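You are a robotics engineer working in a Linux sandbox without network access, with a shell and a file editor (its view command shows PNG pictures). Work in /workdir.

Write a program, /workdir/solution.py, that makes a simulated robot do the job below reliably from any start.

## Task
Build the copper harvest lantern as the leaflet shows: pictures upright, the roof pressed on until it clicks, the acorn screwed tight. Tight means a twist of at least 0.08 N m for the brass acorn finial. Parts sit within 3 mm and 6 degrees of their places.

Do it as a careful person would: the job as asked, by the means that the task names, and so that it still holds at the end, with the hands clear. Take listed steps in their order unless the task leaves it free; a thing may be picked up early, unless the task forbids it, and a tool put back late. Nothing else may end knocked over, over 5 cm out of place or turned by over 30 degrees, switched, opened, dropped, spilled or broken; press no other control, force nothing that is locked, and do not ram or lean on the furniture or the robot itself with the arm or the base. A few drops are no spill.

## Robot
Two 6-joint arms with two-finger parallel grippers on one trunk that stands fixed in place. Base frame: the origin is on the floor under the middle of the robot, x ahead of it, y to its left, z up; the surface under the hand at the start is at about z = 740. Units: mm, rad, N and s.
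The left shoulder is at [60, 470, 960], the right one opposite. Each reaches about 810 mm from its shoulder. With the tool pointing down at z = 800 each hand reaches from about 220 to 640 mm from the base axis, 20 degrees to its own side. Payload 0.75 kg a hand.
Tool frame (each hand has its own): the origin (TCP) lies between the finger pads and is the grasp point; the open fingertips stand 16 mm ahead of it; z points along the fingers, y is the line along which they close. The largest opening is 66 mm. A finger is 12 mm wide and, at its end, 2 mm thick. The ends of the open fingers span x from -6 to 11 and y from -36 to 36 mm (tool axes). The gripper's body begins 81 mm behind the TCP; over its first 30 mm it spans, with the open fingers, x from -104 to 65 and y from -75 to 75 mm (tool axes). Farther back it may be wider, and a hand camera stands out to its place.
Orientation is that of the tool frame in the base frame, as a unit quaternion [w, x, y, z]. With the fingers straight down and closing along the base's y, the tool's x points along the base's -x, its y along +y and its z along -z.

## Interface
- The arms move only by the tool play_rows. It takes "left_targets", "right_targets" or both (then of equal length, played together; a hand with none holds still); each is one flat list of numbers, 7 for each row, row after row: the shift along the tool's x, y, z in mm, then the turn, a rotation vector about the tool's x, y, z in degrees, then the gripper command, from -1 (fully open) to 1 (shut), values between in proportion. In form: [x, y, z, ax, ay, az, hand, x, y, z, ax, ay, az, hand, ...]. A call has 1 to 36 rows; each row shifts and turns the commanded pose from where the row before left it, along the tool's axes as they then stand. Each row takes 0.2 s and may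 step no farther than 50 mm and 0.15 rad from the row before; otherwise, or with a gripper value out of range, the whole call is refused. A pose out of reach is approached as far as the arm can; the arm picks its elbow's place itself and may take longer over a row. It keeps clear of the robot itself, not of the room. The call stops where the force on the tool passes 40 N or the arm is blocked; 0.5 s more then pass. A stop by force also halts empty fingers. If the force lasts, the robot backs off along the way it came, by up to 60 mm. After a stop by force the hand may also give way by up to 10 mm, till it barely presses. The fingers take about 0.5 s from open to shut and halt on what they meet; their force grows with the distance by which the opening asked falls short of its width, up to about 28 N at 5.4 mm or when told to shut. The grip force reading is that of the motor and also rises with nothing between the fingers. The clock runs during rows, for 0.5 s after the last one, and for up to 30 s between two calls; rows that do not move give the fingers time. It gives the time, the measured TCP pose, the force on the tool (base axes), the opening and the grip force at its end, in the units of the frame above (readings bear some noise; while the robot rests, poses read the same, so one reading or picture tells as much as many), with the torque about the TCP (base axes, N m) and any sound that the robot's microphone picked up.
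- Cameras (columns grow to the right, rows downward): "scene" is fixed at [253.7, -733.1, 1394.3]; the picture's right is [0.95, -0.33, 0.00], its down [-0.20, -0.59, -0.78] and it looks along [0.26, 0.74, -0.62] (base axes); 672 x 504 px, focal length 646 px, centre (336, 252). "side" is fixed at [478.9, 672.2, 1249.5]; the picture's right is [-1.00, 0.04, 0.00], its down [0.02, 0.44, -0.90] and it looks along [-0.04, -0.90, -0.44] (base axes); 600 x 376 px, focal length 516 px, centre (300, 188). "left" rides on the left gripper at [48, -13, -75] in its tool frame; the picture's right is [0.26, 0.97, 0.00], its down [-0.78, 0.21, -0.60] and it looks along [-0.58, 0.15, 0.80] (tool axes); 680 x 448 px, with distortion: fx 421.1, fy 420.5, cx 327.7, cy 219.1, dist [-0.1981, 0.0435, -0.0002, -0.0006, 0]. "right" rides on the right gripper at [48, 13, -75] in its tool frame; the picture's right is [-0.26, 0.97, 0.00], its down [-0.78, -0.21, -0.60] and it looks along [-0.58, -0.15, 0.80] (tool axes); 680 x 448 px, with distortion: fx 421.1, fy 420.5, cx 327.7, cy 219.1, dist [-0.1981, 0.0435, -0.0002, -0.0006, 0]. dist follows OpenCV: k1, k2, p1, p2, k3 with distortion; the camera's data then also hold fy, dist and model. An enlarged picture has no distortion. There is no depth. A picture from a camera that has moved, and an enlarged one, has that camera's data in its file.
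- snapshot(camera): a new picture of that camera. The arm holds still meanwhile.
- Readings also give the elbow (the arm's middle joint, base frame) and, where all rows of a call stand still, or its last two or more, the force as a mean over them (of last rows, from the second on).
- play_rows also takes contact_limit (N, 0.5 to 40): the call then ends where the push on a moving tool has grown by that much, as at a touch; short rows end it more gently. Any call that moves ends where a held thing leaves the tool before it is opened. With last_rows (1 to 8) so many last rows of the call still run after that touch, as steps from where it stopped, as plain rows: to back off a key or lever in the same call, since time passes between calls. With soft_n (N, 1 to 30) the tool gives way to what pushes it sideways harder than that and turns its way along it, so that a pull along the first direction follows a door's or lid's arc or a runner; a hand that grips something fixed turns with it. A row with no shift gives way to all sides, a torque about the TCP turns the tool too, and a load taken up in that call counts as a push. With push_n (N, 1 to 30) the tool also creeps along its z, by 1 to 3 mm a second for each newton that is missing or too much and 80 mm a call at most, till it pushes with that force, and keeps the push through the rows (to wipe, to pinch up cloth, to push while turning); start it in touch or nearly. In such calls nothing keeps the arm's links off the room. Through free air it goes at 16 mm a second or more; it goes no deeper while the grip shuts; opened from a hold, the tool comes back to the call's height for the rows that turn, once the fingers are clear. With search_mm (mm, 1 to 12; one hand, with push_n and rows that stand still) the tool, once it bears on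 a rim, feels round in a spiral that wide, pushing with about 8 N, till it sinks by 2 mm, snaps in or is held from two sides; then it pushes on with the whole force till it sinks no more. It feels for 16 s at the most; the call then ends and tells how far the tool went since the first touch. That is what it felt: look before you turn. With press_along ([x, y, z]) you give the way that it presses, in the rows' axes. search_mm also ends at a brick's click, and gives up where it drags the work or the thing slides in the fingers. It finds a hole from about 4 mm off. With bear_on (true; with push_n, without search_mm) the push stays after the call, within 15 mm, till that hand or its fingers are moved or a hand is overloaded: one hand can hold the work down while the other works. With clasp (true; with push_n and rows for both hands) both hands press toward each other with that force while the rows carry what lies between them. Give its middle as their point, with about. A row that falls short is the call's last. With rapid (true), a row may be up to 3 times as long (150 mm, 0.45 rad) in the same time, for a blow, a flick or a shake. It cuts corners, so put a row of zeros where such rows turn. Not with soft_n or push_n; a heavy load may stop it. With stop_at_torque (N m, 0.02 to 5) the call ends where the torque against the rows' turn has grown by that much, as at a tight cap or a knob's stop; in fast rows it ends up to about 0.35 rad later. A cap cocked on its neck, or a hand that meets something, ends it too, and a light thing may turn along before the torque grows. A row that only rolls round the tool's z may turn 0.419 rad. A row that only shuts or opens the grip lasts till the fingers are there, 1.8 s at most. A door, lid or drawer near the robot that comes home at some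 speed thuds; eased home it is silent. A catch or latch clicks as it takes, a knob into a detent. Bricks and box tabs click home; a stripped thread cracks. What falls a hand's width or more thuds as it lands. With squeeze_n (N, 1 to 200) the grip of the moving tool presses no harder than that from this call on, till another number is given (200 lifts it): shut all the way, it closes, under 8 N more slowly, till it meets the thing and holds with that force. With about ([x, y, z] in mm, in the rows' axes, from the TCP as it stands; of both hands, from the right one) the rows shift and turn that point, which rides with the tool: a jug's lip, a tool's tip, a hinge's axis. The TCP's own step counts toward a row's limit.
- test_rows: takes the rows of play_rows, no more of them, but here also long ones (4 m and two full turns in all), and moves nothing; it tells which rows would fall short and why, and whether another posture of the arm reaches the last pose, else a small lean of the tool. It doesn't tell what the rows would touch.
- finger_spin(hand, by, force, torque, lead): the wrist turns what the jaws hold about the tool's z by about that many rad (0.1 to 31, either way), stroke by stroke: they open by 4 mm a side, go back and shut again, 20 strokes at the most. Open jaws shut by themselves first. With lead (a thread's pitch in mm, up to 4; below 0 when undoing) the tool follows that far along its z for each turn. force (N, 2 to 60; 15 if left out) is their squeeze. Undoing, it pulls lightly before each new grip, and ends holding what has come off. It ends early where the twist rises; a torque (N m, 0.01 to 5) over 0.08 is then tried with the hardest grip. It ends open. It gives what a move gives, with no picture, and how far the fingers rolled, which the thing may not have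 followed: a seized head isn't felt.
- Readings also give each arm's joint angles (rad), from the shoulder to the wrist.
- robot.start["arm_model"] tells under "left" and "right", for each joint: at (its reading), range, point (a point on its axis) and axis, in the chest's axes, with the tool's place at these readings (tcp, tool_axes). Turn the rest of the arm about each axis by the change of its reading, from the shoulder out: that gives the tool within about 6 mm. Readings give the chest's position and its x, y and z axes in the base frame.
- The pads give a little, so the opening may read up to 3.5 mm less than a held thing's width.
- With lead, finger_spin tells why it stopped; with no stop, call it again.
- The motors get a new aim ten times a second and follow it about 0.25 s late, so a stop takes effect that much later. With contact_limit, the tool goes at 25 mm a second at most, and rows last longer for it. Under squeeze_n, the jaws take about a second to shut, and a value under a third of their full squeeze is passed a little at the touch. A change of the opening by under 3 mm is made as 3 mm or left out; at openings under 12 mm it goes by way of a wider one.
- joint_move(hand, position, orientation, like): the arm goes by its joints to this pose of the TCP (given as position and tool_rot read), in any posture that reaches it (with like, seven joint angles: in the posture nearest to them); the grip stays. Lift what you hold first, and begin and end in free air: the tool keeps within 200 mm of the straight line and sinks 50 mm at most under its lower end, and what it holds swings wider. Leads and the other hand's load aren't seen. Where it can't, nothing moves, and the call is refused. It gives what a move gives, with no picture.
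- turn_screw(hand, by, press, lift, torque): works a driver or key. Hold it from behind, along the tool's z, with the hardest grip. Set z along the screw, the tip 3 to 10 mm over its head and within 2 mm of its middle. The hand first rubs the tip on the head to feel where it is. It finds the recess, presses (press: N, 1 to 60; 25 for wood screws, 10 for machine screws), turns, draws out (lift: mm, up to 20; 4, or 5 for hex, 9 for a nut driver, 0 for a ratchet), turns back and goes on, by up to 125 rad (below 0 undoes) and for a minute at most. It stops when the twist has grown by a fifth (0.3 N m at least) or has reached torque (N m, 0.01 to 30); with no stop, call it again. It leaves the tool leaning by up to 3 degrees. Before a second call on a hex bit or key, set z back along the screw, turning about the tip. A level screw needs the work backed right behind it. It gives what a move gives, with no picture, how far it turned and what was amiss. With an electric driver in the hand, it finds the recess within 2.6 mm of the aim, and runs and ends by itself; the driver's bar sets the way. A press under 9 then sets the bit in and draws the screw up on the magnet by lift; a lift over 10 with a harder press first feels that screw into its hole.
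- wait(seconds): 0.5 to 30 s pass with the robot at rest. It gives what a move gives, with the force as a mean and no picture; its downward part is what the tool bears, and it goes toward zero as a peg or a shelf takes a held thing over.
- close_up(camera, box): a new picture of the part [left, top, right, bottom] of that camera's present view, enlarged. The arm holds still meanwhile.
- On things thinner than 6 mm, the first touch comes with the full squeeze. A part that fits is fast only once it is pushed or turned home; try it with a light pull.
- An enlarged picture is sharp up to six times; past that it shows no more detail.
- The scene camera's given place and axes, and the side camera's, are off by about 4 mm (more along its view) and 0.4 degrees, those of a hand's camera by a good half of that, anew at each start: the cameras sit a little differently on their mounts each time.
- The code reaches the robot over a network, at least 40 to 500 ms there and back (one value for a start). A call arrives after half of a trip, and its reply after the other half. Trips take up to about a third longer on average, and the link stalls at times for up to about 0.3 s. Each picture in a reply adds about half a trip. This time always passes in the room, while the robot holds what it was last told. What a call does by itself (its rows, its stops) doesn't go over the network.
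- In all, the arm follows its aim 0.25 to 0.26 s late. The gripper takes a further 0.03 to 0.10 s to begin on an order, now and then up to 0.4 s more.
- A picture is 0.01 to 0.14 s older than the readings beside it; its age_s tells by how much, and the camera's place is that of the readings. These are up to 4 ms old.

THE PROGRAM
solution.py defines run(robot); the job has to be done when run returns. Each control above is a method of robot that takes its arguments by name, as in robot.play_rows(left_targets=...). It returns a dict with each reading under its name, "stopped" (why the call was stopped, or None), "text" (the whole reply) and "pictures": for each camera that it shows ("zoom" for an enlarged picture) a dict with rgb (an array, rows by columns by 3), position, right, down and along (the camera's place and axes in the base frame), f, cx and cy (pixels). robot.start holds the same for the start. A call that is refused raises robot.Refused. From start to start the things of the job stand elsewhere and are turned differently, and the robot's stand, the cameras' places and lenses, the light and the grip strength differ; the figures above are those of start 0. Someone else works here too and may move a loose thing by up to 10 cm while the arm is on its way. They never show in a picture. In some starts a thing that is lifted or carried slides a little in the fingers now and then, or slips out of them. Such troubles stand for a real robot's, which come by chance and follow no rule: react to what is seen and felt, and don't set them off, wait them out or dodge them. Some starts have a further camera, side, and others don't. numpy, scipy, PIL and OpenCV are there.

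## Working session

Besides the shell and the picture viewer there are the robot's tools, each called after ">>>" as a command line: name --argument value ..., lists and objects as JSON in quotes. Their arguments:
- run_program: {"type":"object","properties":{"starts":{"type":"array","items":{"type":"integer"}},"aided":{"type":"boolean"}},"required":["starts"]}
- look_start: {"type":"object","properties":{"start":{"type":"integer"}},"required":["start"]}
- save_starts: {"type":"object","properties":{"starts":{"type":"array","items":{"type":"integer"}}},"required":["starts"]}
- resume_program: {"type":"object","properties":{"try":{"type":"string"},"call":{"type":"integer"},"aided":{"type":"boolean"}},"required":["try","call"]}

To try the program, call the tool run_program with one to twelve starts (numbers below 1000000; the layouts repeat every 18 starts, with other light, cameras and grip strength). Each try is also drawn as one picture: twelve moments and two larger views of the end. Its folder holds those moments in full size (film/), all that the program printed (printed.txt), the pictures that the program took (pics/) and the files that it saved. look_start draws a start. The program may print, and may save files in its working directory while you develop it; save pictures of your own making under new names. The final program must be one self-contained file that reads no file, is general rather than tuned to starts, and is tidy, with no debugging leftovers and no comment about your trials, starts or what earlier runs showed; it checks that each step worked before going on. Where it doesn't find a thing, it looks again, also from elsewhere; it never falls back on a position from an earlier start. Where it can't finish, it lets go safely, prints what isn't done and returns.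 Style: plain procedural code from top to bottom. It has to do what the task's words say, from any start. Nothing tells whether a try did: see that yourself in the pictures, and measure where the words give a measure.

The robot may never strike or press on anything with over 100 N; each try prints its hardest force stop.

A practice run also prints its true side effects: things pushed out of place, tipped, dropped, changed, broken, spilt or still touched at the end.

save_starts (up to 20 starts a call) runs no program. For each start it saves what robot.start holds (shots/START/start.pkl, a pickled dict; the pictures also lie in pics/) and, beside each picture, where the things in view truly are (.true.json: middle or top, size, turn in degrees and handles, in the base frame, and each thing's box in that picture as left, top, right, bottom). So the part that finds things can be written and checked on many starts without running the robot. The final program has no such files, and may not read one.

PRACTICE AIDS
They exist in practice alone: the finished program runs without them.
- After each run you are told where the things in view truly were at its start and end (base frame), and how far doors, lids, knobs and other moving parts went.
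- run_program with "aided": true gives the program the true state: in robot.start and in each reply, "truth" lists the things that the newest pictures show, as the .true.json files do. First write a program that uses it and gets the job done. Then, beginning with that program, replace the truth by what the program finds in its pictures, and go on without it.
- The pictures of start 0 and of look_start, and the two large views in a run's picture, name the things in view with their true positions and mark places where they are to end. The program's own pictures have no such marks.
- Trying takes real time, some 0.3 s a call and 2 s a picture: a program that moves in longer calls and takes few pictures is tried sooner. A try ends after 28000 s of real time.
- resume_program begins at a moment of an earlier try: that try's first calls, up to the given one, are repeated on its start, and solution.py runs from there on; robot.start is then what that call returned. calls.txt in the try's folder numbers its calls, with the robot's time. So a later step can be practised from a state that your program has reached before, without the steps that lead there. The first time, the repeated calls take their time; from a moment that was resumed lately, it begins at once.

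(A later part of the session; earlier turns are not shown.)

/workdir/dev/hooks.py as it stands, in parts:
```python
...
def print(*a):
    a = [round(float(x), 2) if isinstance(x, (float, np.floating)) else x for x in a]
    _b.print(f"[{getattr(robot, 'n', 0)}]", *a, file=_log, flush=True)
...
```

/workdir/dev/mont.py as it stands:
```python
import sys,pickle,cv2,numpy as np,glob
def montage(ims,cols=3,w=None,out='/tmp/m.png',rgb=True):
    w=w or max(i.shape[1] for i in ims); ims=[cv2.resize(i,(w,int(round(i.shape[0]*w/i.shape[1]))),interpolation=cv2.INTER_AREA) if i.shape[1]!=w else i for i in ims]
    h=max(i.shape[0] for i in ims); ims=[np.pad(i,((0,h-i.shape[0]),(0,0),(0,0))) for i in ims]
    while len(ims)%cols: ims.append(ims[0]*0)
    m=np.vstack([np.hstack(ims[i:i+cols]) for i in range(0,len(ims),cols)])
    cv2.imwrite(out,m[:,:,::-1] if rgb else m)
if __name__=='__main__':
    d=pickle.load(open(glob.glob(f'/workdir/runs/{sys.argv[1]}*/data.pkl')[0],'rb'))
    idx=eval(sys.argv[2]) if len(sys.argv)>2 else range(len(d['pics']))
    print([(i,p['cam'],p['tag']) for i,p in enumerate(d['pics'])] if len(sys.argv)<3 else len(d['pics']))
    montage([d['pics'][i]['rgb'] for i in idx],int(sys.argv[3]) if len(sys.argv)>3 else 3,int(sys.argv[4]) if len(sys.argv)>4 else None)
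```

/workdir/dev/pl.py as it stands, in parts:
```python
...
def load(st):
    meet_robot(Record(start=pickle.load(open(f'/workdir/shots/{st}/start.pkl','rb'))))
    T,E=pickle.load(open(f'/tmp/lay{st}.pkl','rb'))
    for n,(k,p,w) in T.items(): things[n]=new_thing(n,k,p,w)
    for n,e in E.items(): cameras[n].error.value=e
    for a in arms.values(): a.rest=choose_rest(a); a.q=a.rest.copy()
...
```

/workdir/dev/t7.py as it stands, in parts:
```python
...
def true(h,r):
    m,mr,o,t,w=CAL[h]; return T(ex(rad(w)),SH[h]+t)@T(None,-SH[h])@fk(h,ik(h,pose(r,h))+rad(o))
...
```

```bash
cd /workdir; cat src/80_handling.py src/90_job.py
```

```text
# ---------------------------------------------------------------- taking, sliding and setting down

def make_way(arm, tools):
    """Sends the other arm to rest if it is in the way of these tool poses."""
    if min(arm_gap(arm, q, arm.other.q) for q in joints_for(arm, np.array(tools))) < 25:
        go_to_rest(arm.other)


def look_at(arm, thing):
    """Corrects a thing's pose with the hand's own camera."""
    view, before = snapshot(arm.name), thing.pose
    refit([view], [thing])
    quality = agreement([view], [thing])
    print("   look", thing.name, between(before, thing.pose) * DEG, quality, support([view], thing))
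    if quality < FAIR:
        KEEP([view])
        place_at(thing, before)
        (things["holder"] if thing.where == "holder" else thing).astray = True
        raise Trouble(f"the {thing.name} is not where it was")


def shut_on(arm, name, width):
    set_jaws(arm, 0)
    pause()
    if not max(1.5, width - 6) < arm.opening < width + 3:
        raise Trouble(f"the {name} is not between the fingers")


def take_hold(plan):
    """Looks at the thing from close by and shuts the fingers on it."""
    arm, thing, grip = plan.arm, plan.thing, plan.grip
    make_way(arm, [plan.near, plan.take, plan.above])
    travel(arm, joints_for(arm, plan.near))
    look_at(arm, thing)
    arm.asked, take = grip.opening, thing.pose @ grip.pose
    expect_free(slide(arm, take @ shift(z=-32)))
    settle(arm, take @ shift(z=-32), 1.2)
    expect_free(slide(arm, take, 8))
    settle(arm, take, 0.8)
    shut_on(arm, thing.name, grip.width)
    miss = between(tool_pose(arm), take)
    print("   took", arm.opening, miss * DEG)
    thing.held, thing.width = motion(miss * (1, 0, 1, 0, 1, 0)) @ inverse(grip.pose), arm.opening
    thing.where, arm.load = "hand", thing


def pick_up(plan):
    if plan.thing.where != "hand":
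        take_hold(plan)
        arm, take = plan.arm, tool_pose(plan.arm)
        expect_free(slide(arm, shift(z=20) @ take, 7))
        expect_free(slide(arm, pose(take[:3, 3] - plan.take[:3, 3]) @ plan.above))


def holding(arm, place):
    """The tool's pose at which what it holds has this pose."""
    return place @ inverse(arm.load.held)


def let_go(arm, where, gap=12.0):
    ease_off(arm)
    arm.load.where, arm.load = where, None
    set_jaws(arm, arm.opening + gap)
    pause()


def withdraw(arm, step):
    """Takes the open hand away by this step, straight at first, and then opens it wide."""
    expect_free(slide(arm, pose(22 * unit(step)) @ tool_pose(arm), 8))
    expect_free(slide(arm, stand_off(arm, tool_pose(arm), step - 22 * unit(step))[0]))
    set_jaws(arm, WIDEST)


def drag(plan, base):
    """Slides the frame by one of its posts, or the holder by one of its panes."""
    arm, handle = plan.arm, plan.thing
    print("drag", base.name, arm.name, np.array(plan.shifts).round().tolist(), plan.cost)
    make_way(arm, [pose(step) @ plan.take for step in plan.shifts] + [plan.leave])
    where = handle.where
    take_hold(plan)
    take, start = tool_pose(arm), handle.pose
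    try:
        for step in plan.shifts:
            expect_free(slide(arm, pose(step) @ take, 12, free=False))
    finally:
        way = (tool_pose(arm) - take)[:3, 3] * (1, 1, 0)
        let_go(arm, where, 16)
        handle.pose = start
        place_at(base, pose(way) @ base.pose)
    withdraw(arm, -APPROACH * take[:3, 2])
    look_at(arm, base)


def set_down(plan, where="table"):
    """Stands what the hand holds at the plan's goal."""
    arm, thing = plan.arm, plan.thing
    make_way(arm, [shift(z=height) @ holding(arm, plan.goal) for height in (0, plan.entry)])
    travel(arm, joints_for(arm, holding(arm, shift(z=plan.entry) @ plan.goal)))
    measure_load(arm, views_of(carry(thing.pose, thing.shape.skin), cameras))
    hover = holding(arm, shift(z=6 if where == "table" else 20) @ plan.goal)
    expect_free(slide(arm, hover, 12))
    settle(arm, hover, 1.0 if where == "table" else 0.4, thing.held[2, 3])
    expect_free(slide(arm, holding(arm, shift(z=-3) @ plan.goal), 3, free=False))
    print("   set down", between(plan.goal, thing.pose) * DEG)
    let_go(arm, where, 16)
    thing.pose = pose(np.r_[thing.pose[:2, 3], plan.goal[2, 3]], plan.goal[:3, :3])
    withdraw(arm, -APPROACH * tool_pose(arm)[:3, 2])
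    look_at(arm, thing)


def move_aside(thing, keep_free=()):
    """Stands a thing on a free and handy spot, or a pane in an empty slot."""
    pane = thing.kind in PANE_HALF
    if pane:
        plan = plan_move(thing, [slot @ spin(z=yaw) for slot in empty_slots() for yaw in (0, np.pi)], PANE_HEIGHT + 12)
    else:
        plan = plan_relay(thing, keep_free)
    if plan is None:
        raise Trouble(f"no hand can move the {thing.name}")
    print("aside", thing.name, plan.arm.name, TILT(plan.take), TILT(plan.goal @ plan.grip.pose), plan.goal[:3, 3], plan.cost)
    pick_up(plan)
    set_down(plan, "holder" if pane else "table")


def recover():
    """After trouble: notes what has been lost, and takes the hands up and clear of the things."""
    pause()
    for arm in arms.values():
        if arm.load is not None and arm.opening < max(1.5, arm.load.width - 4):
            arm.load.where, arm.load.astray, arm.load.pose, arm.load = "table", True, np.eye(4), None
        if arm.load is None and arm.asked == 0:
            ease_off(arm)
            set_jaws(arm, arm.opening + 16)
        for _ in range(8):
            up, cost = stand_off(arm, tool_pose(arm), 20 * UP)
            if clearance(arm, arm.q) > 15 or np.isinf(cost) or line(arm, tool_pose(arm), up, 8) is None:
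                break
            slide(arm, up, 8, free=False)
        if arm.load is None:
            set_jaws(arm, WIDEST)


# ---------------------------------------------------------------- the steps of the job

GROOVE_X, GROOVE_Y, ROOF_SEAT = 48.1, 36.1, 122.0
SEATS = {
    "candle": Record(base="frame", places=[shift(z=BASE_TOP)], yaws=ROUND, gate=COLLAR_TOP - BASE_TOP, entry=126),
    "ring": Record(base="frame", places=[shift(z=COLLAR_TOP)], yaws=ROUND, gate=67, entry=120),
    "wide": Record(base="frame", places=[shift(0, side * GROOVE_Y, BASE_TOP) for side in SIGNS], yaws=QUARTERS[::2],
                   gate=POST_TOP - BASE_TOP, entry=126),
    "narrow": Record(base="frame", places=[shift(side * GROOVE_X, 0, BASE_TOP) for side in SIGNS], yaws=QUARTERS[1::2],
                     gate=POST_TOP - BASE_TOP, entry=126),
    "roof": Record(base="frame", places=[shift(z=ROOF_SEAT)], yaws=QUARTERS[::2], gate=POST_TOP - ROOF_SEAT, entry=30),
    "acorn": Record(base="roof", places=[shift(z=CHIMNEY_TOP)], yaws=ROUND, gate=STUD_TOP - CHIMNEY_TOP, entry=30)}
STROKE_END, PITCH, TIGHT = 2.65, 0.8, 0.13


def bring_frame_near():
    """Slides the frame to where a hand can work on it from straight above and the other can watch."""
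    frame, holder = things["frame"], things["holder"]
    hand, holder_shift = plan_holder()
    for _ in range(8):
        costs = work_spot_costs(hand, swept(holder, [holder_shift]))
        cost, way, in_the_way = plan_way(frame, costs, [holder], loose_things())
        print("frame", hand.name, holder_shift, costs[spot_cells(frame.pose[:2, 3])], cost, way, [t.name for t in in_the_way])
        if costs[spot_cells(frame.pose[:2, 3])] <= cost + 1:
            return
        shifts = [np.r_[end - frame.pose[:2, 3], 0] for end in way]
        if in_the_way:
            move_aside(in_the_way[0], [swept(frame, shifts), swept(holder, [holder_shift])])
            continue
        for part in (shifts, [shifts[0], (shifts[0] + shifts[1]) / 2], shifts[:1]):
            plan = plan_drag(frame, part, others_than(frame))
            if plan is not None:
                drag(plan, frame)
                break
    raise Trouble("the frame cannot be brought near")


def slide_holder(step):
    """Slides the holder, square to its slots, by the pane that is to go in last."""
    holder = things["holder"]
    ground = swept(holder, [step])
    for thing in loose_things():
        if length(ground[:, None] - footprint(thing)).min() < 20:
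            move_aside(thing, [ground])
    others = [thing for thing in things.values() if thing.where != "holder" and thing is not holder]
    plan = plan_drag(next_panes()[-1], [step], others)
    if plan is None:
        raise Trouble("no hand can slide the holder")
    drag(plan, holder)


def bring_holder_near():
    step = plan_holder()[1]
    if step.any():
        slide_holder(step)


def put_holder_back():
    holder = things["holder"]
    if length((holder.home - holder.pose)[:2, 3]) > 30:
        normal = holder.pose[:3, 1] * (1, 1, 0)
        slide_holder(normal * (normal @ (holder.home - holder.pose)[:3, 3]))


def next_panes():
    """The panes that are not in the lantern yet: the wide ones first, and the far one of each kind first."""
    panes = [thing for thing in things.values() if thing.kind in PANE_HALF and thing.where != "lantern"]
    return sorted(panes, key=lambda pane: (pane.kind == "narrow", pane.where != "hand", -pane.pose[0, 3]))


def free_seats(kind):
    """The poses, in the axes of its base, in which a part of this kind is at home."""
    spec = SEATS[kind]
    taken = [thing.pose[:3, 3] for thing in riders(things["frame"]) if thing.kind == kind]
    return [place @ spin(z=yaw) for place in spec.places for yaw in spec.yaws
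            if all(length((things[spec.base].pose @ place)[:3, 3] - spot) > 20 for spot in taken)]


def foot_points(thing, place):
    """Points around the foot of a thing at this pose."""
    low, high = thing.shape.low - 8, thing.shape.high + 8
    return carry(place, np.array(list(product((low[0], high[0]), (low[1], high[1]), (-15, 35)))))


def bring_over_seat(thing):
    """Takes a part and holds it high over its seat, with the other hand watching; gives hand and seat."""
    spec, seats = SEATS[thing.kind], free_seats(thing.kind)
    base, screwed = things[spec.base], thing.kind == "acorn"
    for _ in range(4):
        plan = plan_move(thing, [base.pose @ seat for seat in seats], spec.entry, tilt=0.08 if screwed else 0.8)
        if plan is not None:
            break
        move_aside(thing)
    else:
        raise Trouble(f"no hand can bring the {thing.name} to its place")
    print(thing.name, plan.arm.name, TILT(plan.take), plan.cost)
    arm, seat = plan.arm, seats[plan.choice]
    busy = [shift(z=height) @ plan.goal @ spin(z=yaw) @ plan.grip.pose
            for height in (spec.gate, spec.entry, 0) for yaw in (QUARTERS if screwed else [0])]
    post_watch(arm.other, foot_points(thing, shift(z=spec.gate) @ plan.goal), busy + [plan.near, plan.take, plan.above])
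    pick_up(plan)
    travel(arm, joints_for(arm, holding(arm, shift(z=spec.entry) @ base.pose @ seat)))
    return arm, seat


def line_up_over(arm, base, seat, height):
    """Holds a part this high over its seat and corrects it until the pictures show it in line."""
    thing = arm.load
    for _ in range(4):
        goal = holding(arm, shift(z=height) @ base.pose @ seat)
        expect_free(slide(arm, goal, 12))
        settle(arm, goal, 0.4, thing.held[2, 3])
        measure_load(arm, views_of(foot_points(thing, thing.pose), cameras), base)
        miss = between(shift(z=height) @ base.pose @ seat, thing.pose)
        print("   over", miss * DEG)
        if length(miss[:2]) < 0.7 and length(miss[3:5]) < 0.02 and abs(miss[5]) * thing.shape.turns < 0.018:
            break


def lower_to(arm, place, height, pace):
    """Lowers a part toward this height over a place, and tells how high it gets."""
    expect_free(slide(arm, holding(arm, shift(z=height) @ place), pace, free=False))
    print("   lower", height, between(place, arm.load.pose) * DEG, arm.force, sounds)
    return arm.load.pose[2, 3] - place[2, 3]


def enter(arm, seat, sunk):
    """Lowers a part until its foot has sunk so far into its seat; if it lands, lines it up anew."""
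    thing, spec = arm.load, SEATS[arm.load.kind]
    base = things[spec.base]
    measure_load(arm, views_of(foot_points(thing, thing.pose), cameras), base)
    for _ in range(5):
        line_up_over(arm, base, seat, spec.gate + 4)
        if lower_to(arm, base.pose @ seat, spec.gate - sunk - 4, 3) < spec.gate - sunk:
            return
    raise Trouble(f"the {thing.name} does not go in")


def set_in(thing):
    """Sets a part into its seat in the frame."""
    frame = things["frame"]
    arm, seat = bring_over_seat(thing)
    enter(arm, seat, 3.5)
    if lower_to(arm, frame.pose @ seat, -3, 8) > 2.5:
        raise Trouble(f"the {thing.name} does not go all the way down")
    let_go(arm, "lantern")
    thing.pose = frame.pose @ seat
    withdraw(arm, UP * max(40, TABLE + POST_TOP + 35 - tool_pose(arm)[2, 3]))
    views = views_of(carry(thing.pose, thing.shape.skin), cameras)
    refit(views, [frame], FINE)
    fit(views, [loosen(thing, ([1] * 3, [0.01] * 3))], reaches=FINE)
    print("   seated", between(frame.pose @ seat, thing.pose) * DEG, support(views, thing), support(views, frame))
    KEEP(views)


def set_pane_in():
    set_in(next_panes()[0])


def press_roof():
    """Presses the roof down with both fingertips on its chimney, harder and harder until it clicks."""
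    roof, choices = things["roof"], []
    for arm, yaw in product(arms.values(), ROUND):
        tool = roof.pose @ grip_pose((0, 0, CHIMNEY_TOP), yaw, 0, FINGERTIP)
        crosswise = abs(unit(tool[:2, 3] - arm.shoulder[:2]) @ tool[:2, 1])
        choices.append((strain(joints_for(arm, shift(z=40) @ tool)) + 3 * crosswise, arm, tool))
    _, arm, tool = min(choices, key=lambda choice: choice[0])
    print("press", arm.name, sounds)
    make_way(arm, [tool, shift(z=40) @ tool])
    travel(arm, joints_for(arm, shift(z=40) @ tool))
    grip = inverse(roof.pose) @ tool
    look_at(arm, roof)
    arm.asked = 15.0
    expect_free(slide(arm, shift(z=15) @ roof.pose @ grip))
    settle(arm, shift(z=15) @ roof.pose @ grip, 1.0)
    expect_free(slide(arm, shift(z=2) @ roof.pose @ grip, 4, free=False))
    for force in (10, 17, 24, 30, 30):
        if not has_clicked():
            play(arm, [arm.aim] * 8, push_n=force)
            lose_aim(arm)
            print("   push", force, between(roof.pose @ grip, tool_pose(arm)) * DEG, arm.force, sounds)
    withdraw(arm, 50 * UP)
    look_at(arm, roof)
    if not has_clicked():
        raise Trouble("the roof does not click")


def has_clicked():
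    return any("snap" in sound or "click" in sound for sound in sounds)


def set_roof_on():
    sounds.clear()
    set_in(things["roof"])


def roll_to_start(arm):
    expect_free(roll(arm, -STROKE_END - arm.side * arm.q[5]))


def set_acorn_on():
    """Sets the acorn on the stud and gives it a first stroke, so that its thread holds it."""
    acorn, roof = things["acorn"], things["roof"]
    arm, seat = bring_over_seat(acorn)
    roll_to_start(arm)
    seat = seat @ spin(z=heading(inverse(roof.pose @ seat) @ acorn.pose))
    enter(arm, seat, 0.7)
    expect_free(roll(arm, 2 * STROKE_END, 0.1))
    acorn.turned, acorn.rise = 2 * STROKE_END, (acorn.pose - roof.pose @ seat)[2, 3]
    let_go(arm, "lantern", 14)


def twist_reading(arm, count):
    """The twist that the tool puts on what it holds, with its joint's friction, as a mean of readings."""
    readings = [arm.torque[2]]
    for _ in range(count - 1):
        pause()
        readings.append(arm.torque[2])
    return np.mean(readings)


def screw_acorn_tight():
    """Turns the acorn, stroke by stroke, until its twist has risen well above that of its free run."""
    acorn, roof, free_run = things["acorn"], things["roof"], []
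    arm = min(arms.values(), key=lambda arm: length(tool_pose(arm)[:3, 3] - acorn.pose[:3, 3]))
    for _ in range(12):
        set_jaws(arm, acorn.width + 14)
        roll_to_start(arm)
        rise = max(0.0, acorn.rise - PITCH * (acorn.turned - 2 * STROKE_END) / (2 * np.pi))
        acorn.pose[2, 3] = roof.pose[2, 3] + CHIMNEY_TOP + rise
        settle(arm, pose(acorn.pose[:3, 3] + (FINGERTIP + 5) * UP) @ spin(z=heading(tool_pose(arm))) @ spin(x=np.pi), 0.6)
        shut_on(arm, acorn.name, acorn.width)
        log = []
        while arm.side * arm.q[5] < STROKE_END - 0.1:
            step = 0.18 if free_run and twist_reading(arm, 1) > np.median(free_run) + TIGHT / 2 else 0.38
            expect_free(roll(arm, step, 0.1))
            acorn.turned += step
            free_run.append(twist_reading(arm, 1))
            log.append(free_run[-1])
            level = np.median(free_run) + TIGHT
            if len(free_run) > 8 and free_run[-1] > level and twist_reading(arm, 5) > level:
                print("   tight", acorn.turned, np.array(log), level, arm.torque[2], sounds)
                ease_off(arm)
                set_jaws(arm, acorn.width + 14)
                withdraw(arm, 60 * UP)
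                look_at(arm, roof)
                return
        print("   stroke", acorn.turned, np.array(log), carry(inverse(roof.pose), tool_pose(arm)[:3, 3]))
        acorn.pose[:2, 3] = tool_pose(arm)[:2, 3]
    raise Trouble("the acorn does not get tight")


# ---------------------------------------------------------------- the job

STEPS = (("bring the frame near", bring_frame_near),
         ("set the candle in its socket", lambda: set_in(things["candle"])),
         ("lay the berry ring over the candle", lambda: set_in(things["ring"])),
         ("bring the panes in reach", bring_holder_near),
         ("slide the first pumpkin pane in", set_pane_in),
         ("slide the second pumpkin pane in", set_pane_in),
         ("slide the first leaf pane in", set_pane_in),
         ("put the holder back", put_holder_back),
         ("slide the second leaf pane in", set_pane_in),
         ("set the roof on", set_roof_on),
         ("press the roof until it clicks", press_roof),
         ("set the acorn on its stud", set_acorn_on),
         ("screw the acorn tight", screw_acorn_tight))


def attempt(step, tries=5):
    """Does a step; after trouble, gets clear, looks again and tries anew."""
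    for left in reversed(range(tries)):
        try:
            check_table()
            return step()
        except (Trouble, robot.Refused) as trouble:
            print(f"Trouble: {trouble}.")
            recover()
            if not left:
                raise


def leave_tidy():
    """Puts down whatever a hand still holds and takes both arms clear."""
    for arm in arms.values():
        try:
            if arm.load is not None:
                move_aside(arm.load)
            go_to_rest(arm)
        except (Trouble, robot.Refused) as trouble:
            print(f"Trouble: {trouble}.")


def run(the_robot):
    meet_robot(the_robot)
    to_do = list(STEPS)
    try:
        survey()
        while to_do:
            SAVE(len(STEPS) - len(to_do))
            attempt(to_do[0][1])
            del to_do[0]
    except (Trouble, robot.Refused) as trouble:
        print(f"Giving up: {trouble}.")
    leave_tidy()
    print("Not done: " + "; ".join(name for name, _ in to_do) + "." if to_do else "The lantern is built.")
```

```bash
cd /workdir; cat dev/build.py dev/hooks.py dev/keep.py dev/fits.py dev/replay.py dev/st.py; ls dev; ls runs | tail -5
```

```text
import glob,sys
parts=[open(f).read() for f in sorted(glob.glob('/workdir/src/[0-9]*.py'))]
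s=''.join(parts)
if 'final' not in sys.argv:
    extra=[open('/workdir/dev/'+a+'.py').read() for a in sys.argv[1:]]
    s='import os; os.environ["OMP_NUM_THREADS"]=os.environ["OPENBLAS_NUM_THREADS"]="1"\n'+s+''.join(extra)+open('/workdir/dev/hooks.py').read()
open('/workdir/solution.py','w').write(s); print(len(s.splitlines()),'lines')


# ---------------------------------------------------------------- development only
import pickle as _pickle, time as _time, traceback as _tb
class _Tape:
    def __init__(s, r): s.r = r; s.start = r.start; s.Refused = r.Refused; s.f = open('tape.pkl', 'wb'); s.n = 0; s.put('start', {}, r.start)
    def put(s, name, kw, reply):
        reply = dict(reply)
        if 'pictures' in reply:
            reply['pictures'] = {k: {**p, 'rgb': None} for k, p in reply['pictures'].items()}
        reply.pop('truth', None); _pickle.dump((name, {k: (len(v) if k.endswith('targets') else v) for k, v in kw.items()}, reply), s.f); s.f.flush()
    def __getattr__(s, name):
        def call(**kw):
            s.n += 1
            try: reply = getattr(s.r, name)(**kw)
            except s.Refused as e: s.put(name, kw, {'refused': str(e)}); raise
            s.put(name, kw, reply); return reply
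        return call
_run = run
import builtins as _b
_log = open('log.txt', 'a') if not os.environ.get('NOLOG') else None
def print(*a):
    a = [round(float(x), 2) if isinstance(x, (float, np.floating)) else x for x in a]
    _b.print(f"[{getattr(robot, 'n', 0)}]", *a, file=_log, flush=True)
def run(r):
    np.set_printoptions(precision=2, suppress=True, linewidth=200)
    cv2.setNumThreads(1); t = _time.process_time()
    try: _run(r if type(r).__name__ == 'Replay' else _Tape(r))
    except Exception as e: print(_tb.format_exc()); _b.print('CRASH', repr(e)[:150])
    print('cpu', round(_time.process_time() - t))
def save_state(path=None):
    import copy
    keep = [(c, c.wide) for c in cameras.values()]; shapes = [(t, t.shape) for t in things.values()]
    for c, w in keep: c.wide = Record(camera=c, given=w.given, focal=w.focal, centre=w.centre, size=w.size)
    for t, _ in shapes: t.shape = None
    _pickle.dump((arms, cameras, things), open(path or f'state_{robot.n:03d}.pkl', 'wb'))
    for c, w in keep: c.wide = w
    for t, s in shapes: t.shape = s
def load_state(r, run, n):
    global robot
    import glob
    robot = r
    for table, saved in zip((arms, cameras, things), _pickle.load(open(glob.glob(f'/workdir/runs/{run}*/state_{n:03d}.pkl')[0], 'rb'))):
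        table.clear(); table.update(saved)
    for t in things.values(): t.shape = SHAPES[t.kind]
def KEEP(views):
    ims=[]
    for v in views:
        im=(v.rgb-12).clip(0,255).astype(np.uint8).copy()
        for t in things.values():
            o=outline(v,t)
            for u,k in zip(pixels(v,carry(t.pose,o.points)),o.outer): cv2.circle(im,tuple(np.round(u*8).astype(int)),9,(0,255,0) if k else (0,255,255),-1,cv2.LINE_AA,3)
        s=min(480/im.shape[1],400/im.shape[0]); im=cv2.resize(im,None,fx=s,fy=s,interpolation=cv2.INTER_AREA)
        ims.append(np.pad(im,((0,400-im.shape[0]),(0,480-im.shape[1]),(0,0))))
    if ims: cv2.imwrite(f"fit_{robot.n:03d}.jpg",np.hstack(ims)[...,::-1])
DEG = np.array([1, 1, 1, 57.3, 57.3, 57.3])
def TILT(T): return int(round(np.degrees(np.arccos(np.clip(-T[2,2],-1,1)))))
_notes=[]
def NOTE(s=None):
    if s: _notes.append(s)
    else: print('   table:',' | '.join(_notes)); _notes.clear()
def SAVE(k): print('STEP',k,STEPS[k][0]); save_state()
import sys,glob,cv2,numpy as np
d=sorted(glob.glob(f'/workdir/runs/{sys.argv[1]}*'))[0]
ims=[cv2.imread(f'{d}/fit_{int(n):03d}.jpg') for n in sys.argv[2:]]
w=max(i.shape[1] for i in ims)
m=np.vstack([np.pad(i,((0,0),(0,w-i.shape[1]),(0,0))) for i in ims])
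cv2.imwrite('/tmp/m.png',m)
"""replay a run offline with the present solution.py: python3 replay.py RUN [stop]; leaves S = its namespace"""
import sys,os; sys.path.insert(0,'/workdir/dev')
import rp
def replay(run,stop=None,patch=None):
    os.makedirs('/tmp/rep',exist_ok=True); os.chdir('/tmp/rep'); open('log.txt','w')
    S={}; exec(compile(open('/workdir/solution.py').read(),'solution.py','exec'),S)
    if patch: patch(S)
    S['run'](rp.Replay(run,stop)); return S
if __name__=='__main__':
    S=replay(sys.argv[1],int(sys.argv[2]) if len(sys.argv)>2 else None)
    S['save_state'](rp.run_dir(sys.argv[1])+f"/state_{S['robot'].n:03d}.pkl"); print(S['robot'].n)
from rp import *
def state(run,n):
    for table, saved in zip((arms, cameras, things), pickle.load(open(glob.glob(f'/workdir/runs/{run}*/state_{n:03d}.pkl')[0], 'rb'))):
        table.clear(); table.update(saved)
    for t in things.values(): t.shape = SHAPES[t.kind]
def tilt(T): return round(np.degrees(np.arccos(np.clip(-T[2,2],-1,1))))
__pycache__
ba.py
build.py
cal2.pkl
cal5.pkl
d2.py
d3.py
d4.py
d5.py
d6.py
dbg.py
ev.py
fit3.pkl
fits.py
hooks.py
keep.py
kin.py
lay.py
mont.py
mot.py
o2.txt
o5.txt
pl.py
pl2.py
pl3.py
refine.py
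replay.py
rp.py
sh.py
shapes.py
st.py
sv.py
t1.py
t10.py
t2.py
t3.py
t4.py
t5.py
t6.py
t7.py
t8.py
t9.py
vis.py
x_a.py
x_b.py
x_frame.py
x_survey.py
022_start0
023_start0
024_start0
025_start1
025_start2
```

```bash
cd /workdir; grep -n "STEP" runs/025_start1/log.txt | head -20; sed -n '/STEP 3/,+45p' runs/025_start1/log.txt | cut -c1-200; ls runs/025_start1/fit_* | tr '\n' ' ' | sed 's#runs/025_start1/##g' | cut -c1-900
```

```text
1:[33] STEP 0 bring the frame near
46:[179] STEP 1 set the candle in its socket
62:[235] STEP 2 lay the berry ring over the candle
75:[278] STEP 3 bring the panes in reach
81:[304] STEP 4 slide the first pumpkin pane in
[278] STEP 3 bring the panes in reach
[280]    table: frame 150 0.89 | roof 291 0.97 | holde 118 0.86 | acorn 70 0.80
[280] drag holder right [[-99.0, -15.0, -0.0]] 1.39
[283]    look second narrow pane [-0.25  0.53  0.01  0.63  0.   -0.27] 0.84 0.74
[296]    took 2.7 [ 0.25 -0.28 -0.37  0.12 -0.03 -0.04]
[304]    look holder [-3.    3.04  0.06  0.   -0.01  0.13] 0.86 0.76
[304] STEP 4 slide the first pumpkin pane in
[306]    table: frame 191 0.91 | roof 267 0.93 | holde 124 0.89 | acorn 70 0.91
[306] first wide pane right 10 2.43
[309]    look first wide pane [-10.21   0.69  -0.03  -0.12  -0.02   0.31] 0.76 0.57
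[319]    took 2.7 [-0.18  0.22 -0.23 -0.14 -0.21 -0.19]
[325]    base [ 0.02 -0.6  -0.06 -0.03 -0.02 -0.02] 0.87
[325]    load [-0.58  0.44  0.6  -0.04  0.24 -0.08] 0.62 0.62 scene 0.55 right 0.71 left 0.67
[335]    base [ 0.02 -0.13 -0.08 -0.02  0.   -0.04] 0.87
[335]    load [ 0.35  0.43 -0.    0.08 -0.14  0.13] 0.6 0.6 scene 0.54 right 0.76 left 0.64
[335]    over [-0.02  0.57  0.29  0.03 -0.24  0.19]
[336]    lower 104.5 [ -3.28   2.02 110.47   0.85   0.35   0.15] [2.5 6.2 5.3] []
[341]    base [-0.06 -0.08  0.02  0.01  0.01 -0.04] 0.87
[341]    load [ 3.87 -0.78  0.39 -0.24 -2.39  0.14] 0.62 0.62 scene 0.52 right 0.73 left 0.65
[341]    over [ 3.67 -0.41  0.02  0.07 -2.53  0.23]
[351]    base [ 0.07 -0.06 -0.01 -0.01  0.01 -0.03] 0.87
[351]    load [-0.08  0.88 -0.25  0.42 -0.14 -0.02] 0.64 0.64 scene 0.60 right 0.80 left 0.62
[351]    over [-0.65  1.92  0.05  0.51  0.08 -0.09]
[360]    base [ 0.03  0.1  -0.02 -0.01  0.   -0.01] 0.87
[360]    load [-0.14  0.16  0.08  0.11  0.29 -0.09] 0.64 0.64 scene 0.62 right 0.70 left 0.63
[360]    over [-0.53  0.06  0.13  0.09  0.34 -0.15]
[361]    lower 104.5 [ -2.61   0.84 111.13   0.49   0.27   0.32] [0.8 0.3 5.4] []
[371]    base [ 0.16 -0.07  0.07 -0.    0.01 -0.03] 0.87
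[371]    load [ 2.18 -0.39  0.36 -0.33 -1.69  0.15] 0.65 0.65 scene 0.57 right 0.76 left 0.64
[371]    over [ 1.93 -1.92  0.29 -0.56 -1.81  0.37]
[381]    base [-0.12 -0.03  0.04  0.01  0.01 -0.02] 0.85
[381]    load [ 0.12  0.54  0.14  0.14  0.01 -0.11] 0.64 0.64 scene 0.57 right 0.75 left 0.62
[381]    over [ 0.58 -0.95 -0.42 -0.15 -0.22  0.03]
[389]    base [ 0.05 -0.04  0.03 -0.01  0.01 -0.03] 0.85
[389]    load [-0.76 -1.16 -1.99 -0.58 -0.47  0.05] 0.51 0.51 scene 0.31 right 0.76 left 0.47
[389]    over [-0.8  -1.75 -1.29 -0.63 -0.44 -0.04]
[396]    base [ 0.09  0.3   0.   -0.02  0.01 -0.02] 0.86
[396]    load [-0.58  0.62 -2.64  0.38  0.27  0.03] 0.58 0.66 scene 0.55 right 0.72 left 0.65
[396]    over [-0.61  0.26 -2.16  0.13  0.28 -0.07]
[397]    lower 104.5 [ -3.48   3.03 110.61   0.91   0.09   0.39] [3.4 5.3 7.9] []
[402]    base [ 0.13  0.28  0.05 -0.01  0.    0.01] 0.87
[402]    load [ 2.63 -0.29  0.74  0.06 -1.5  -0.09] 0.67 0.67 scene 0.62 right 0.73 left 0.65
[402]    over [ 2.69 -0.25  0.   -0.15 -1.62 -0.17]
[409]    base [ 0.09 -0.04  0.07 -0.   -0.01 -0.06] 0.86
[409]    load [ 0.33 -0.04 -0.13 -0.01 -0.15  0.15] 0.66 0.66 scene 0.58 right 0.76 left 0.63
[409]    over [ 0.4   0.08 -0.08  0.04 -0.21  0.23]
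fit_205.jpg fit_215.jpg fit_223.jpg fit_235.jpg fit_257.jpg fit_267.jpg fit_278.jpg fit_325.jpg fit_335.jpg fit_341.jpg fit_351.jpg fit_360.jpg fit_371.jpg fit_381.jpg fit_389.jpg fit_396.jpg fit_402.jpg fit_409.jpg fit_420.jpg fit_430.jpg fit_437.jpg fit_449.jpg fit_458.jpg fit_470.jpg fit_481.jpg fit_492.jpg fit_504.jpg fit_513.jpg fit_524.jpg fit_529.jpg fit_541.jpg fit_547.jpg fit_559.jpg fit_570.jpg fit_575.jpg fit_586.jpg fit_595.jpg fit_601.jpg fit_613.jpg fit_624.jpg fit_636.jpg fit_643.jpg fit_654.jpg fit_660.jpg fit_672.jpg fit_683.jpg fit_694.jpg fit_705.jpg fit_712.jpg fit_719.jpg fit_731.jpg fit_737.jpg fit_749.jpg fit_760.jpg fit_771.jpg fit_778.jpg fit_786.jpg fit_791.jpg fit_797.jpg fit_805.jpg fit_816.jpg fit_827.jpg fit_839.jpg fit_850.jpg fit_861.jpg fit_867.jpg fit_877.jpg fit_892.jpg 
```

```bash
cd /workdir; python3 dev/fits.py 025_start1 335 360
```

```text
(no output)
```

View /tmp/m.png

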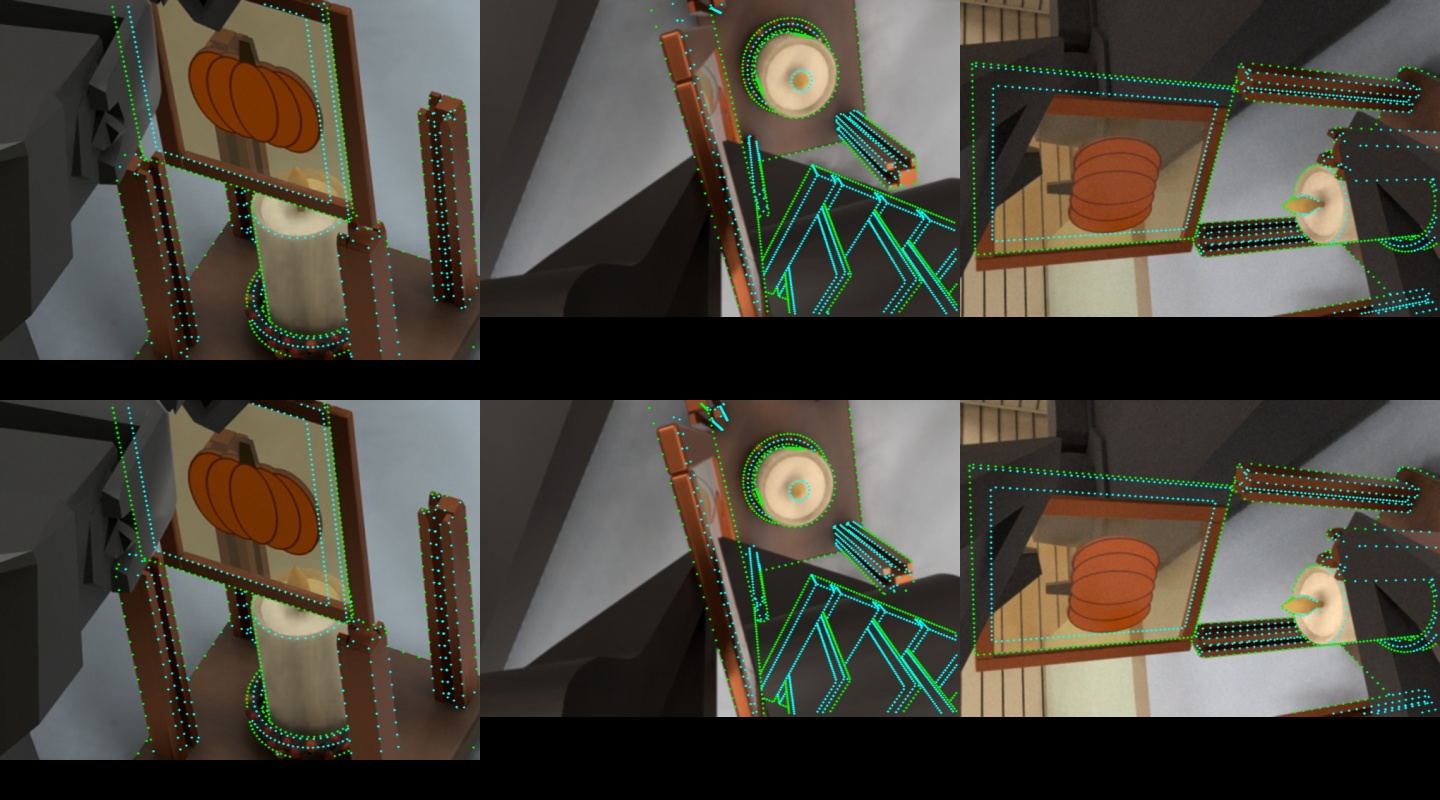

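```bash
cd /workdir; cat dev/rp.py; grep -E "load|look|seated" runs/025_start2/log.txt | awk '{print}' | cut -c1-150 | head -70; tail -1 runs/025_start2/log.txt
```

```text
"""offline replay helpers"""
import os; os.environ["OMP_NUM_THREADS"]=os.environ["OPENBLAS_NUM_THREADS"]="1"
import glob,pickle,sys,time,json
for f in sorted(glob.glob('/workdir/src/[0-9]*.py')): exec(compile(open(f).read(),f,'exec'))
cv2.setNumThreads(1)
np.set_printoptions(precision=2,suppress=True,linewidth=200)
from mont import montage
from kin import truth
class End(Exception): pass
def run_dir(d): return d if '/' in d else sorted(glob.glob(f'/workdir/runs/{d}*'))[0]
def load_pic(f): return {**json.load(open(f[:-3]+'json')),'rgb':cv2.imread(f)[...,::-1].copy()}
def load_tape(d):
    d=run_dir(d); f=open(d+'/tape.pkl','rb'); out=[]
    while True:
        try: out.append(pickle.load(f))
        except Exception: break
    files=sorted(glob.glob(d+'/pics/*.png'),key=lambda f:int(os.path.basename(f).split('_')[0]))
    for _,_,reply in out:
        for k,p in reply.get('pictures',{}).items():
            f=next((f for f in files if k in os.path.basename(f)),None)
            if f: files.remove(f)
            p['file']=f
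    return out
def decode(reply):
    if 'pictures' in reply: reply={**reply,'pictures':{k:{**p,'rgb':cv2.imread(p['file'])[...,::-1].copy()} for k,p in reply['pictures'].items()}}
    return reply
def old_survey(st):
    d=f'/workdir/runs/01{2+(st>8)}_start{st}'
    meet_robot(Record(start=pickle.load(open(f'/workdir/shots/{st}/start.pkl','rb'))))
    fs=[f for f in sorted(glob.glob(d+'/pics/*.png')) if '/000_' not in f]
    vs=[make_view(f.split('_')[-1][:-4],load_pic(f)) for f in fs]
    return [v for v in vs if v.camera.name not in arms],[v for v in vs if v.camera.name in arms]
class Replay:
    replay=True
    class Refused(Exception): pass
    def __init__(s,d,stop=None): s.t=load_tape(d); s.n=0; s.start=decode(s.t[0][2]); s.stop=stop
    def __getattr__(s,name):
        def call(**kw):
            s.n+=1
            if s.n>=len(s.t) or s.n==s.stop: raise End('end of tape')
            nm,k,reply=s.t[s.n]
            if nm!=name: raise End(f'call {s.n}: tape has {nm}, asked {name}')
            if 'refused' in reply: raise s.Refused(reply['refused'])
            return decode(reply)
        return call
def draw(view,shown=None,scale=1):
    im=cv2.resize((view.rgb-12).clip(0,255).astype(np.uint8),None,fx=scale,fy=scale,interpolation=cv2.INTER_CUBIC)
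    for t in (things.values() if shown is None else shown):
        o=outline(view,t)
        for u,k in zip(pixels(view,carry(t.pose,o.points)),o.outer): cv2.circle(im,tuple(np.round(((u+.5)*scale-.5)*8).astype(int)),5,(0,255,0) if k else (0,255,255),-1,cv2.LINE_AA,3)
    return im
[36]    look ring [-0.23 -0.2  -0.02 -0.   -0.    1.36] 0.82 0.5
[83]    look ring [ 0.5  -0.12 -0.02  0.    0.   -1.5 ] 0.85 0.53
[96]    load [-0.29 -0.49  2.01  0.22 -0.28 -0.  ] 0.47 0.47 scene 0.60 left 0.55 side 0.51
[109]    look ring [ 0.02 -0.07 -0.04  0.   -0.    0.71] 0.85 0.46
[111]    look frame [ 0.29 -0.26 -0.04  0.04 -0.07  0.05] 0.87 0.78
[131]    look frame [-5.05  3.04 -0.05  0.03  0.01  1.12] 0.69 0.52
[133]    look frame [-0.57  2.04  0.15 -0.04  0.01 -0.39] 0.92 0.79
[147]    look frame [ 0.33 -1.    0.18 -0.03  0.01  0.5 ] 0.92 0.81
[149]    look frame [-0.14  0.17  0.11 -0.02  0.01  0.  ] 0.91 0.8
[165]    look frame [ 0.48 -0.08  0.08 -0.    0.    0.38] 0.92 0.79
[170]    look candle [ 0.08 -0.9  -0.03  0.   -0.    0.78] 0.77 0.71
[183]    load [ 0.96  0.2   0.77  0.23 -0.75  0.01] 0.84 0.84 right 0.82 left 0.74 side 0.82
[193]    load [-0.62 -0.23  0.36 -0.07  0.38  0.01] 0.84 0.84 right 0.79 left 0.57 side 0.85
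[204]    seated [-0.4   0.02 -0.1   0.21 -0.3   0.01] 0.83 0.83
[209]    look ring [-0.16  0.11 -0.02  0.   -0.   -0.26] 0.85 0.55
[223]    load [ 0.54 -0.22  0.04 -0.13 -0.18 -0.03] 0.55 0.55 right 0.55 left 0.47 side 0.44
[233]    load [ 0.15 -0.26  0.37 -0.03 -0.36 -0.01] 0.54 0.54 right 0.52 left 0.51 side 0.50
[245]    seated [ 0.37  0.22 -0.74  0.12 -0.09  0.03] 0.58 0.65
[252]    look second wide pane [-0.37 -0.22  0.02 -0.31  0.01  0.07] 0.62 0.81
[265]    load [-0.35  0.49  1.59 -0.19  0.08 -0.07] 0.87 0.87 scene 0.93 right 0.80 left 0.74 side 0.95
[273]    load [ 0.4   0.23 -0.06  0.17 -0.1  -0.11] 0.86 0.86 scene 0.93 right 0.79 left 0.76 side 0.84
[285]    seated [-0.5  -0.8  -0.41 -0.37  0.19  0.13] 0.78 0.78
[291]    look first wide pane [ 0.39  0.18  0.    0.56  0.   -0.74] 0.82 0.77
[306]    load [-0.07 -0.07  1.26  0.34 -0.05 -0.07] 0.85 0.85 scene 0.89 right 0.76 left 0.78 side 0.94
[317]    load [ 0.62 -0.41  0.17 -0.16 -0.06 -0.05] 0.87 0.87 scene 0.86 right 0.78 left 0.80 side 0.94
[328]    load [-0.39  0.53  0.4   0.09 -0.05  0.03] 0.9 0.9 scene 0.92 right 0.77 left 0.81 side 0.93
[340]    load [ 0.54 -0.53 -0.28 -0.05 -0.04 -0.03] 0.85 0.85 scene 0.86 right 0.78 left 0.80 side 0.92
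[352]    seated [ 0.52  0.03 -0.31  0.2  -0.15 -0.12] 0.85 0.84
[357]    look first narrow pane [ 0.74  0.27  0.    0.75 -0.   -0.25] 0.87 0.63
[372]    load [ 0.12 -0.63 -1.47 -0.23 -0.17 -1.05] 0.86 0.86 scene 0.83 right 0.53 left 0.96
[377]    load [ 0.59  1.35 -0.67  0.6   0.13  0.05] 0.94 0.94 scene 0.93 right 0.81 left 0.96
[387]    load [ 0.07 -0.82  0.1  -0.19 -0.26  0.24] 0.96 0.96 scene 0.96 right 0.75 left 0.97
[399]    seated [-0.87  0.88 -0.45  0.43  0.07 -0.08] 0.87 0.39
[408]    look second narrow pane [ 0.26  0.15  0.02  0.96  0.01 -0.35] 0.86 0.9
[425]    load [ 0.26  0.35  2.33 -0.06 -0.2  -0.44] 0.82 0.82 scene 0.86 right 0.64 left 0.63 side 0.94
[436]    load [-0.8  -0.76 -1.15 -0.35  0.17  0.06] 0.79 0.79 scene 0.46 right 0.72 left 0.64 side 0.77
[448]    seated [-0.48  0.04 -0.5   0.2   0.2  -0.2 ] 0.83 0.79
[453]    look roof [ 0.85  0.15  0.11 -0.06  0.11  0.18] 0.94 0.83
[472]    load [-0.84 -0.89 -3.09 -0.38 -0.22 -0.02] 0.6 0.84 scene 0.86 right 0.84 left 0.79 side 0.90
[483]    load [ 0.33  0.62 -0.85  0.2   0.09  0.02] 0.86 0.86 scene 0.87 right 0.79 left 0.78 side 0.91
[494]    load [-0.24 -0.14 -0.13 -0.08 -0.03 -0.01] 0.85 0.85 scene 0.87 right 0.78 left 0.79 side 0.90
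[499]    load [-0.05  0.22 -0.1   0.01  0.    0.  ] 0.86 0.86 scene 0.86 right 0.82 left 0.78 side 0.91
[511]    seated [0.26 0.01 0.57 0.07 0.02 0.06] 0.9 0.31
[544]    look roof [-0.54 -0.52 -0.06  0.03 -0.01  0.07] 0.94 0.68
[554]    look roof [-0.21 -0.58 -0.24  0.05 -0.02 -0.09] 0.9 0.64
[586]    look acorn [-0.12 -0.41  0.74 -0.94 -0.01 -0.11] 0.79 0.65
[636]    look acorn [-0.09  3.92  0.48 19.91  0.    2.38] 0.71 0.68
[648]    load [ 0.18 -0.51 -0.11  0.77 -2.27 -2.14] 0.65 0.65 right 0.66 side 0.63
[659]    look acorn [ 0.04 -0.45 -0.6   4.8  -0.01  0.57] 0.73 0.55
[661]    look acorn [-0.23 -1.35  1.7   0.45 -0.    0.05] 0.78 0.76
[703]    look acorn [-0.4  -1.34  3.55  0.2  -0.    0.02] 0.81 0.84
[717]    load [ 0.18 -0.06 -0.74 -0.   -0.45  0.  ] 0.68 0.68 right 0.82 side 0.57
[732]    look acorn [ 1.89  0.09  0.05 -0.    0.    0.84] 0.81 0.58
[736]    look acorn [-1.8   0.13  0.04 -0.    0.   -0.31] 0.64 0.71
[750]    load [ 0.38 -0.03 -1.35  0.81 -0.77 -0.  ] 0.78 0.78 scene 0.72 right 0.80 left 0.71
[758]    load [ 0.   -0.47  0.29 -0.29  0.39 -0.01] 0.81 0.81 scene 0.67 right 0.76 left 0.78 side 0.59
[946]    look roof [-1.14  0.74  0.01 -0.    0.01  0.29] 0.06 0.09
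[1405] cpu 138
```

```bash
cd /workdir; sed -n '1,16p' runs/025_start2/log.txt | cut -c1-170; sed -n '/STEP 11/,/STEP 12/p' runs/025_start2/log.txt | cut -c1-170; sed -n '34,52p' runs/025_start2/calls.txt | cut -c1-200
```

```text
[32] STEP 0 bring the frame near
[34]    table: frame 241 0.90 | roof 301 0.98 | holde 252 0.90 | candl 176 0.89 | ring 170 0.97 | acorn 51 0.83
[34] frame right [-0.  0. -0.] inf 9.14 [array([320.,  20.]), array([280., -20.])] ['ring']
[34] aside ring right 0 0 [ 350. -320.  740.] 12.03
[36]    look ring [-0.23 -0.2  -0.02 -0.   -0.    1.36] 0.82 0.5
[43] Trouble: the ring is not between the fingers.
[52]    table: frame 241 0.90 | roof 285 0.96 | holde 233 0.89 | candl 100 0.86 | ring 182 0.00 | acorn 51 0.86
[81]    find again ring 0.93 [324.72  73.51 739.99] table
[81] frame right [-0.  0. -0.] inf 9.14 [array([320.,  20.]), array([280., -20.])] ['ring']
[81] aside ring left 10 10 [320. 370. 740.] 12.03
[83]    look ring [ 0.5  -0.12 -0.02  0.    0.   -1.5 ] 0.85 0.53
[90]    took 57.3 [-0.26  0.38  1.66  0.05 -0.14 -0.04]
[96]    load [-0.29 -0.49  2.01  0.22 -0.28 -0.  ] 0.47 0.47 scene 0.60 left 0.55 side 0.51
[102]    set down [ 0.31  0.75  0.27 -0.16 -0.   -0.01]
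[109]    look ring [ 0.02 -0.07 -0.04  0.   -0.    0.71] 0.85 0.46
[109] frame right [-0.  0. -0.] inf 4.81 [array([320.,  20.]), array([280., -20.])] []
[554] STEP 11 set the acorn on its stud
[556]    table: frame 115 0.00 | holde 280 0.94 | acorn 70 0.88
[583]    find again frame 0.88 [285.08 -15.89 740.03] table
[583] aside acorn right 40 40 [ 568.5  -304.72  754.3 ] 12.05
[586]    look acorn [-0.12 -0.41  0.74 -0.94 -0.01 -0.11] 0.79 0.65
[597] Trouble: the acorn is not between the fingers.
[607]    table: frame 103 0.00 | holde 280 0.95 | acorn 70 0.75
[634]    find again frame 0.87 [285.01 -15.68 740.01] table
[634] aside acorn right 30 30 [ 568.5  -304.72  754.3 ] 12.24
[636]    look acorn [-0.09  3.92  0.48 19.91  0.    2.38] 0.71 0.68
[643]    took 32.3 [-0.07 -0.04  0.39 -0.11 -0.   -0.36]
[648]    load [ 0.18 -0.51 -0.11  0.77 -2.27 -2.14] 0.65 0.65 right 0.66 side 0.63
[652]    set down [-1.06 -4.18 -1.    0.26  0.01 -0.66]
[659]    look acorn [ 0.04 -0.45 -0.6   4.8  -0.01  0.57] 0.73 0.55
[659] aside acorn right 50 47 [ 560. -290.  740.] 11.07
[661]    look acorn [-0.23 -1.35  1.7   0.45 -0.    0.05] 0.78 0.76
[665]    took 25.8 [ 0.08 -0.49 -0.26  0.23 -0.24  0.19]
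[666] Trouble: a move was stopped: stopped in row 6 (right hand): the held thing left the tool; the commanded pose is now the measured one.
[673]    table: frame 106 0.00 | holde 279 0.95
[700]    find again frame 0.86 [284.98 -15.62 740.06] table
[700]    find again acorn 0.88 [ 582.76 -320.15  754.28] table
[700] aside acorn right 50 47 [ 560. -290.  740.] 9.56
[703]    look acorn [-0.4  -1.34  3.55  0.2  -0.    0.02] 0.81 0.84
[712]    took 25.6 [-0.47 -0.11 -0.06  0.18 -0.08  0.14]
[717]    load [ 0.18 -0.06 -0.74 -0.   -0.45  0.  ] 0.68 0.68 right 0.82 side 0.57
[725]    set down [ 1.02 -2.19  3.01 -0.35 -0.4  -0.05]
[732]    look acorn [ 1.89  0.09  0.05 -0.    0.    0.84] 0.81 0.58
[732] acorn right 0 4.4
[736]    look acorn [-1.8   0.13  0.04 -0.    0.   -0.31] 0.64 0.71
[743]    took 25.8 [-1.07  0.45  1.16 -0.23 -0.12 -0.02]
[750]    base [ 0.71  1.23 -0.02 -0.06  0.01  0.04] 0.83
[750]    load [ 0.38 -0.03 -1.35  0.81 -0.77 -0.  ] 0.78 0.78 scene 0.72 right 0.80 left 0.71
[758]    base [ 0.18  0.22  0.06 -0.08  0.02 -0.02] 0.86
[758]    load [ 0.   -0.47  0.29 -0.29  0.39 -0.01] 0.81 0.81 scene 0.67 right 0.76 left 0.78 side 0.59
[758]    over [-0.   -0.11 -0.39 -0.22  0.36  0.01]
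[759]    lower 4.1 [-0.29 -0.13  7.97 -0.29  0.06  0.05] [-1.2 -2.3 -1.2] ['heard: snap']
[764] STEP 12 screw the acorn tight
34 112.9 s snapshot
35 126.2 s play_rows
36 126.6 s snapshot
37 128.9 s play_rows
38 130.4 s play_rows
39 131.9 s play_rows
40 134.4 s play_rows
41 136.0 s play_rows
42 137.7 s play_rows
43 139.1 s wait
44 140.5 s wait
45 141.7 s play_rows
46 143.2 s play_rows
47 144.7 s play_rows
48 146.8 s play_rows
49 148.9 s play_rows
50 150.4 s play_rows
51 150.8 s snapshot
52 151.3 s snapshot
```

```bash
cd /workdir; cat > /tmp/u.py <<'E'
import json,cv2,numpy as np,glob
tiles=[]
for st in range(18):
    f=glob.glob(f'/workdir/shots/{st}/pics/*scene.png')[0]; t=json.load(open(f[:-4]+'.true.json'))
    items=t if isinstance(t,list) else t.get('things',t)
    if st==0: print(json.dumps(items)[:700])
    bs=np.array([i['box'] for i in items if 'pane' in i['name'] and 'box' in i])
    b=np.r_[bs[:,:2].min(0)-4,bs[:,2:].max(0)+4].astype(int).clip(0)
    im=cv2.imread(f)[b[1]:b[3],b[0]:b[2]]; s=250/max(im.shape[:2]); im=cv2.resize(im,None,fx=s,fy=s,interpolation=cv2.INTER_CUBIC)
    tiles.append(np.pad(im,((0,252-im.shape[0]),(0,252-im.shape[1]),(0,0))))
cv2.imwrite('/tmp/m.png',np.vstack([np.hstack(tiles[k:k+6]) for k in (0,6,12)]))
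E
python3 /tmp/u.py
```

```text
[{"name": "copper lantern frame", "centre": [433.0, -64.0, 804.0], "size": [124.0, 100.0, 128.0], "yaw": -108.0, "tilt": 0, "foot_top_z": [740.0, 868.0], "box": [267, 218, 339, 341]}, {"name": "slim flameless candle", "centre": [303.0, -191.0, 787.0], "size": [40.0, 40.0, 94.0], "yaw": 74.0, "tilt": 0, "foot_top_z": [740.0, 834.0], "box": [213, 348, 251, 411]}, {"name": "red berry ring", "centre": [483.0, 68.0, 746.0], "size": [58.0, 58.0, 12.0], "yaw": 41.0, "tilt": 0, "foot_top_z": [740.0, 752.0], "box": [292, 236, 323, 262]}, {"name": "wide pumpkin pane", "centre": [543.0, -274.0, 803.0], "size": [89.0, 4.0, 110.0], "yaw": -110.0, "tilt": 2, "foot_top_z": [748.0, 858.0], "box": [433, 306,
```

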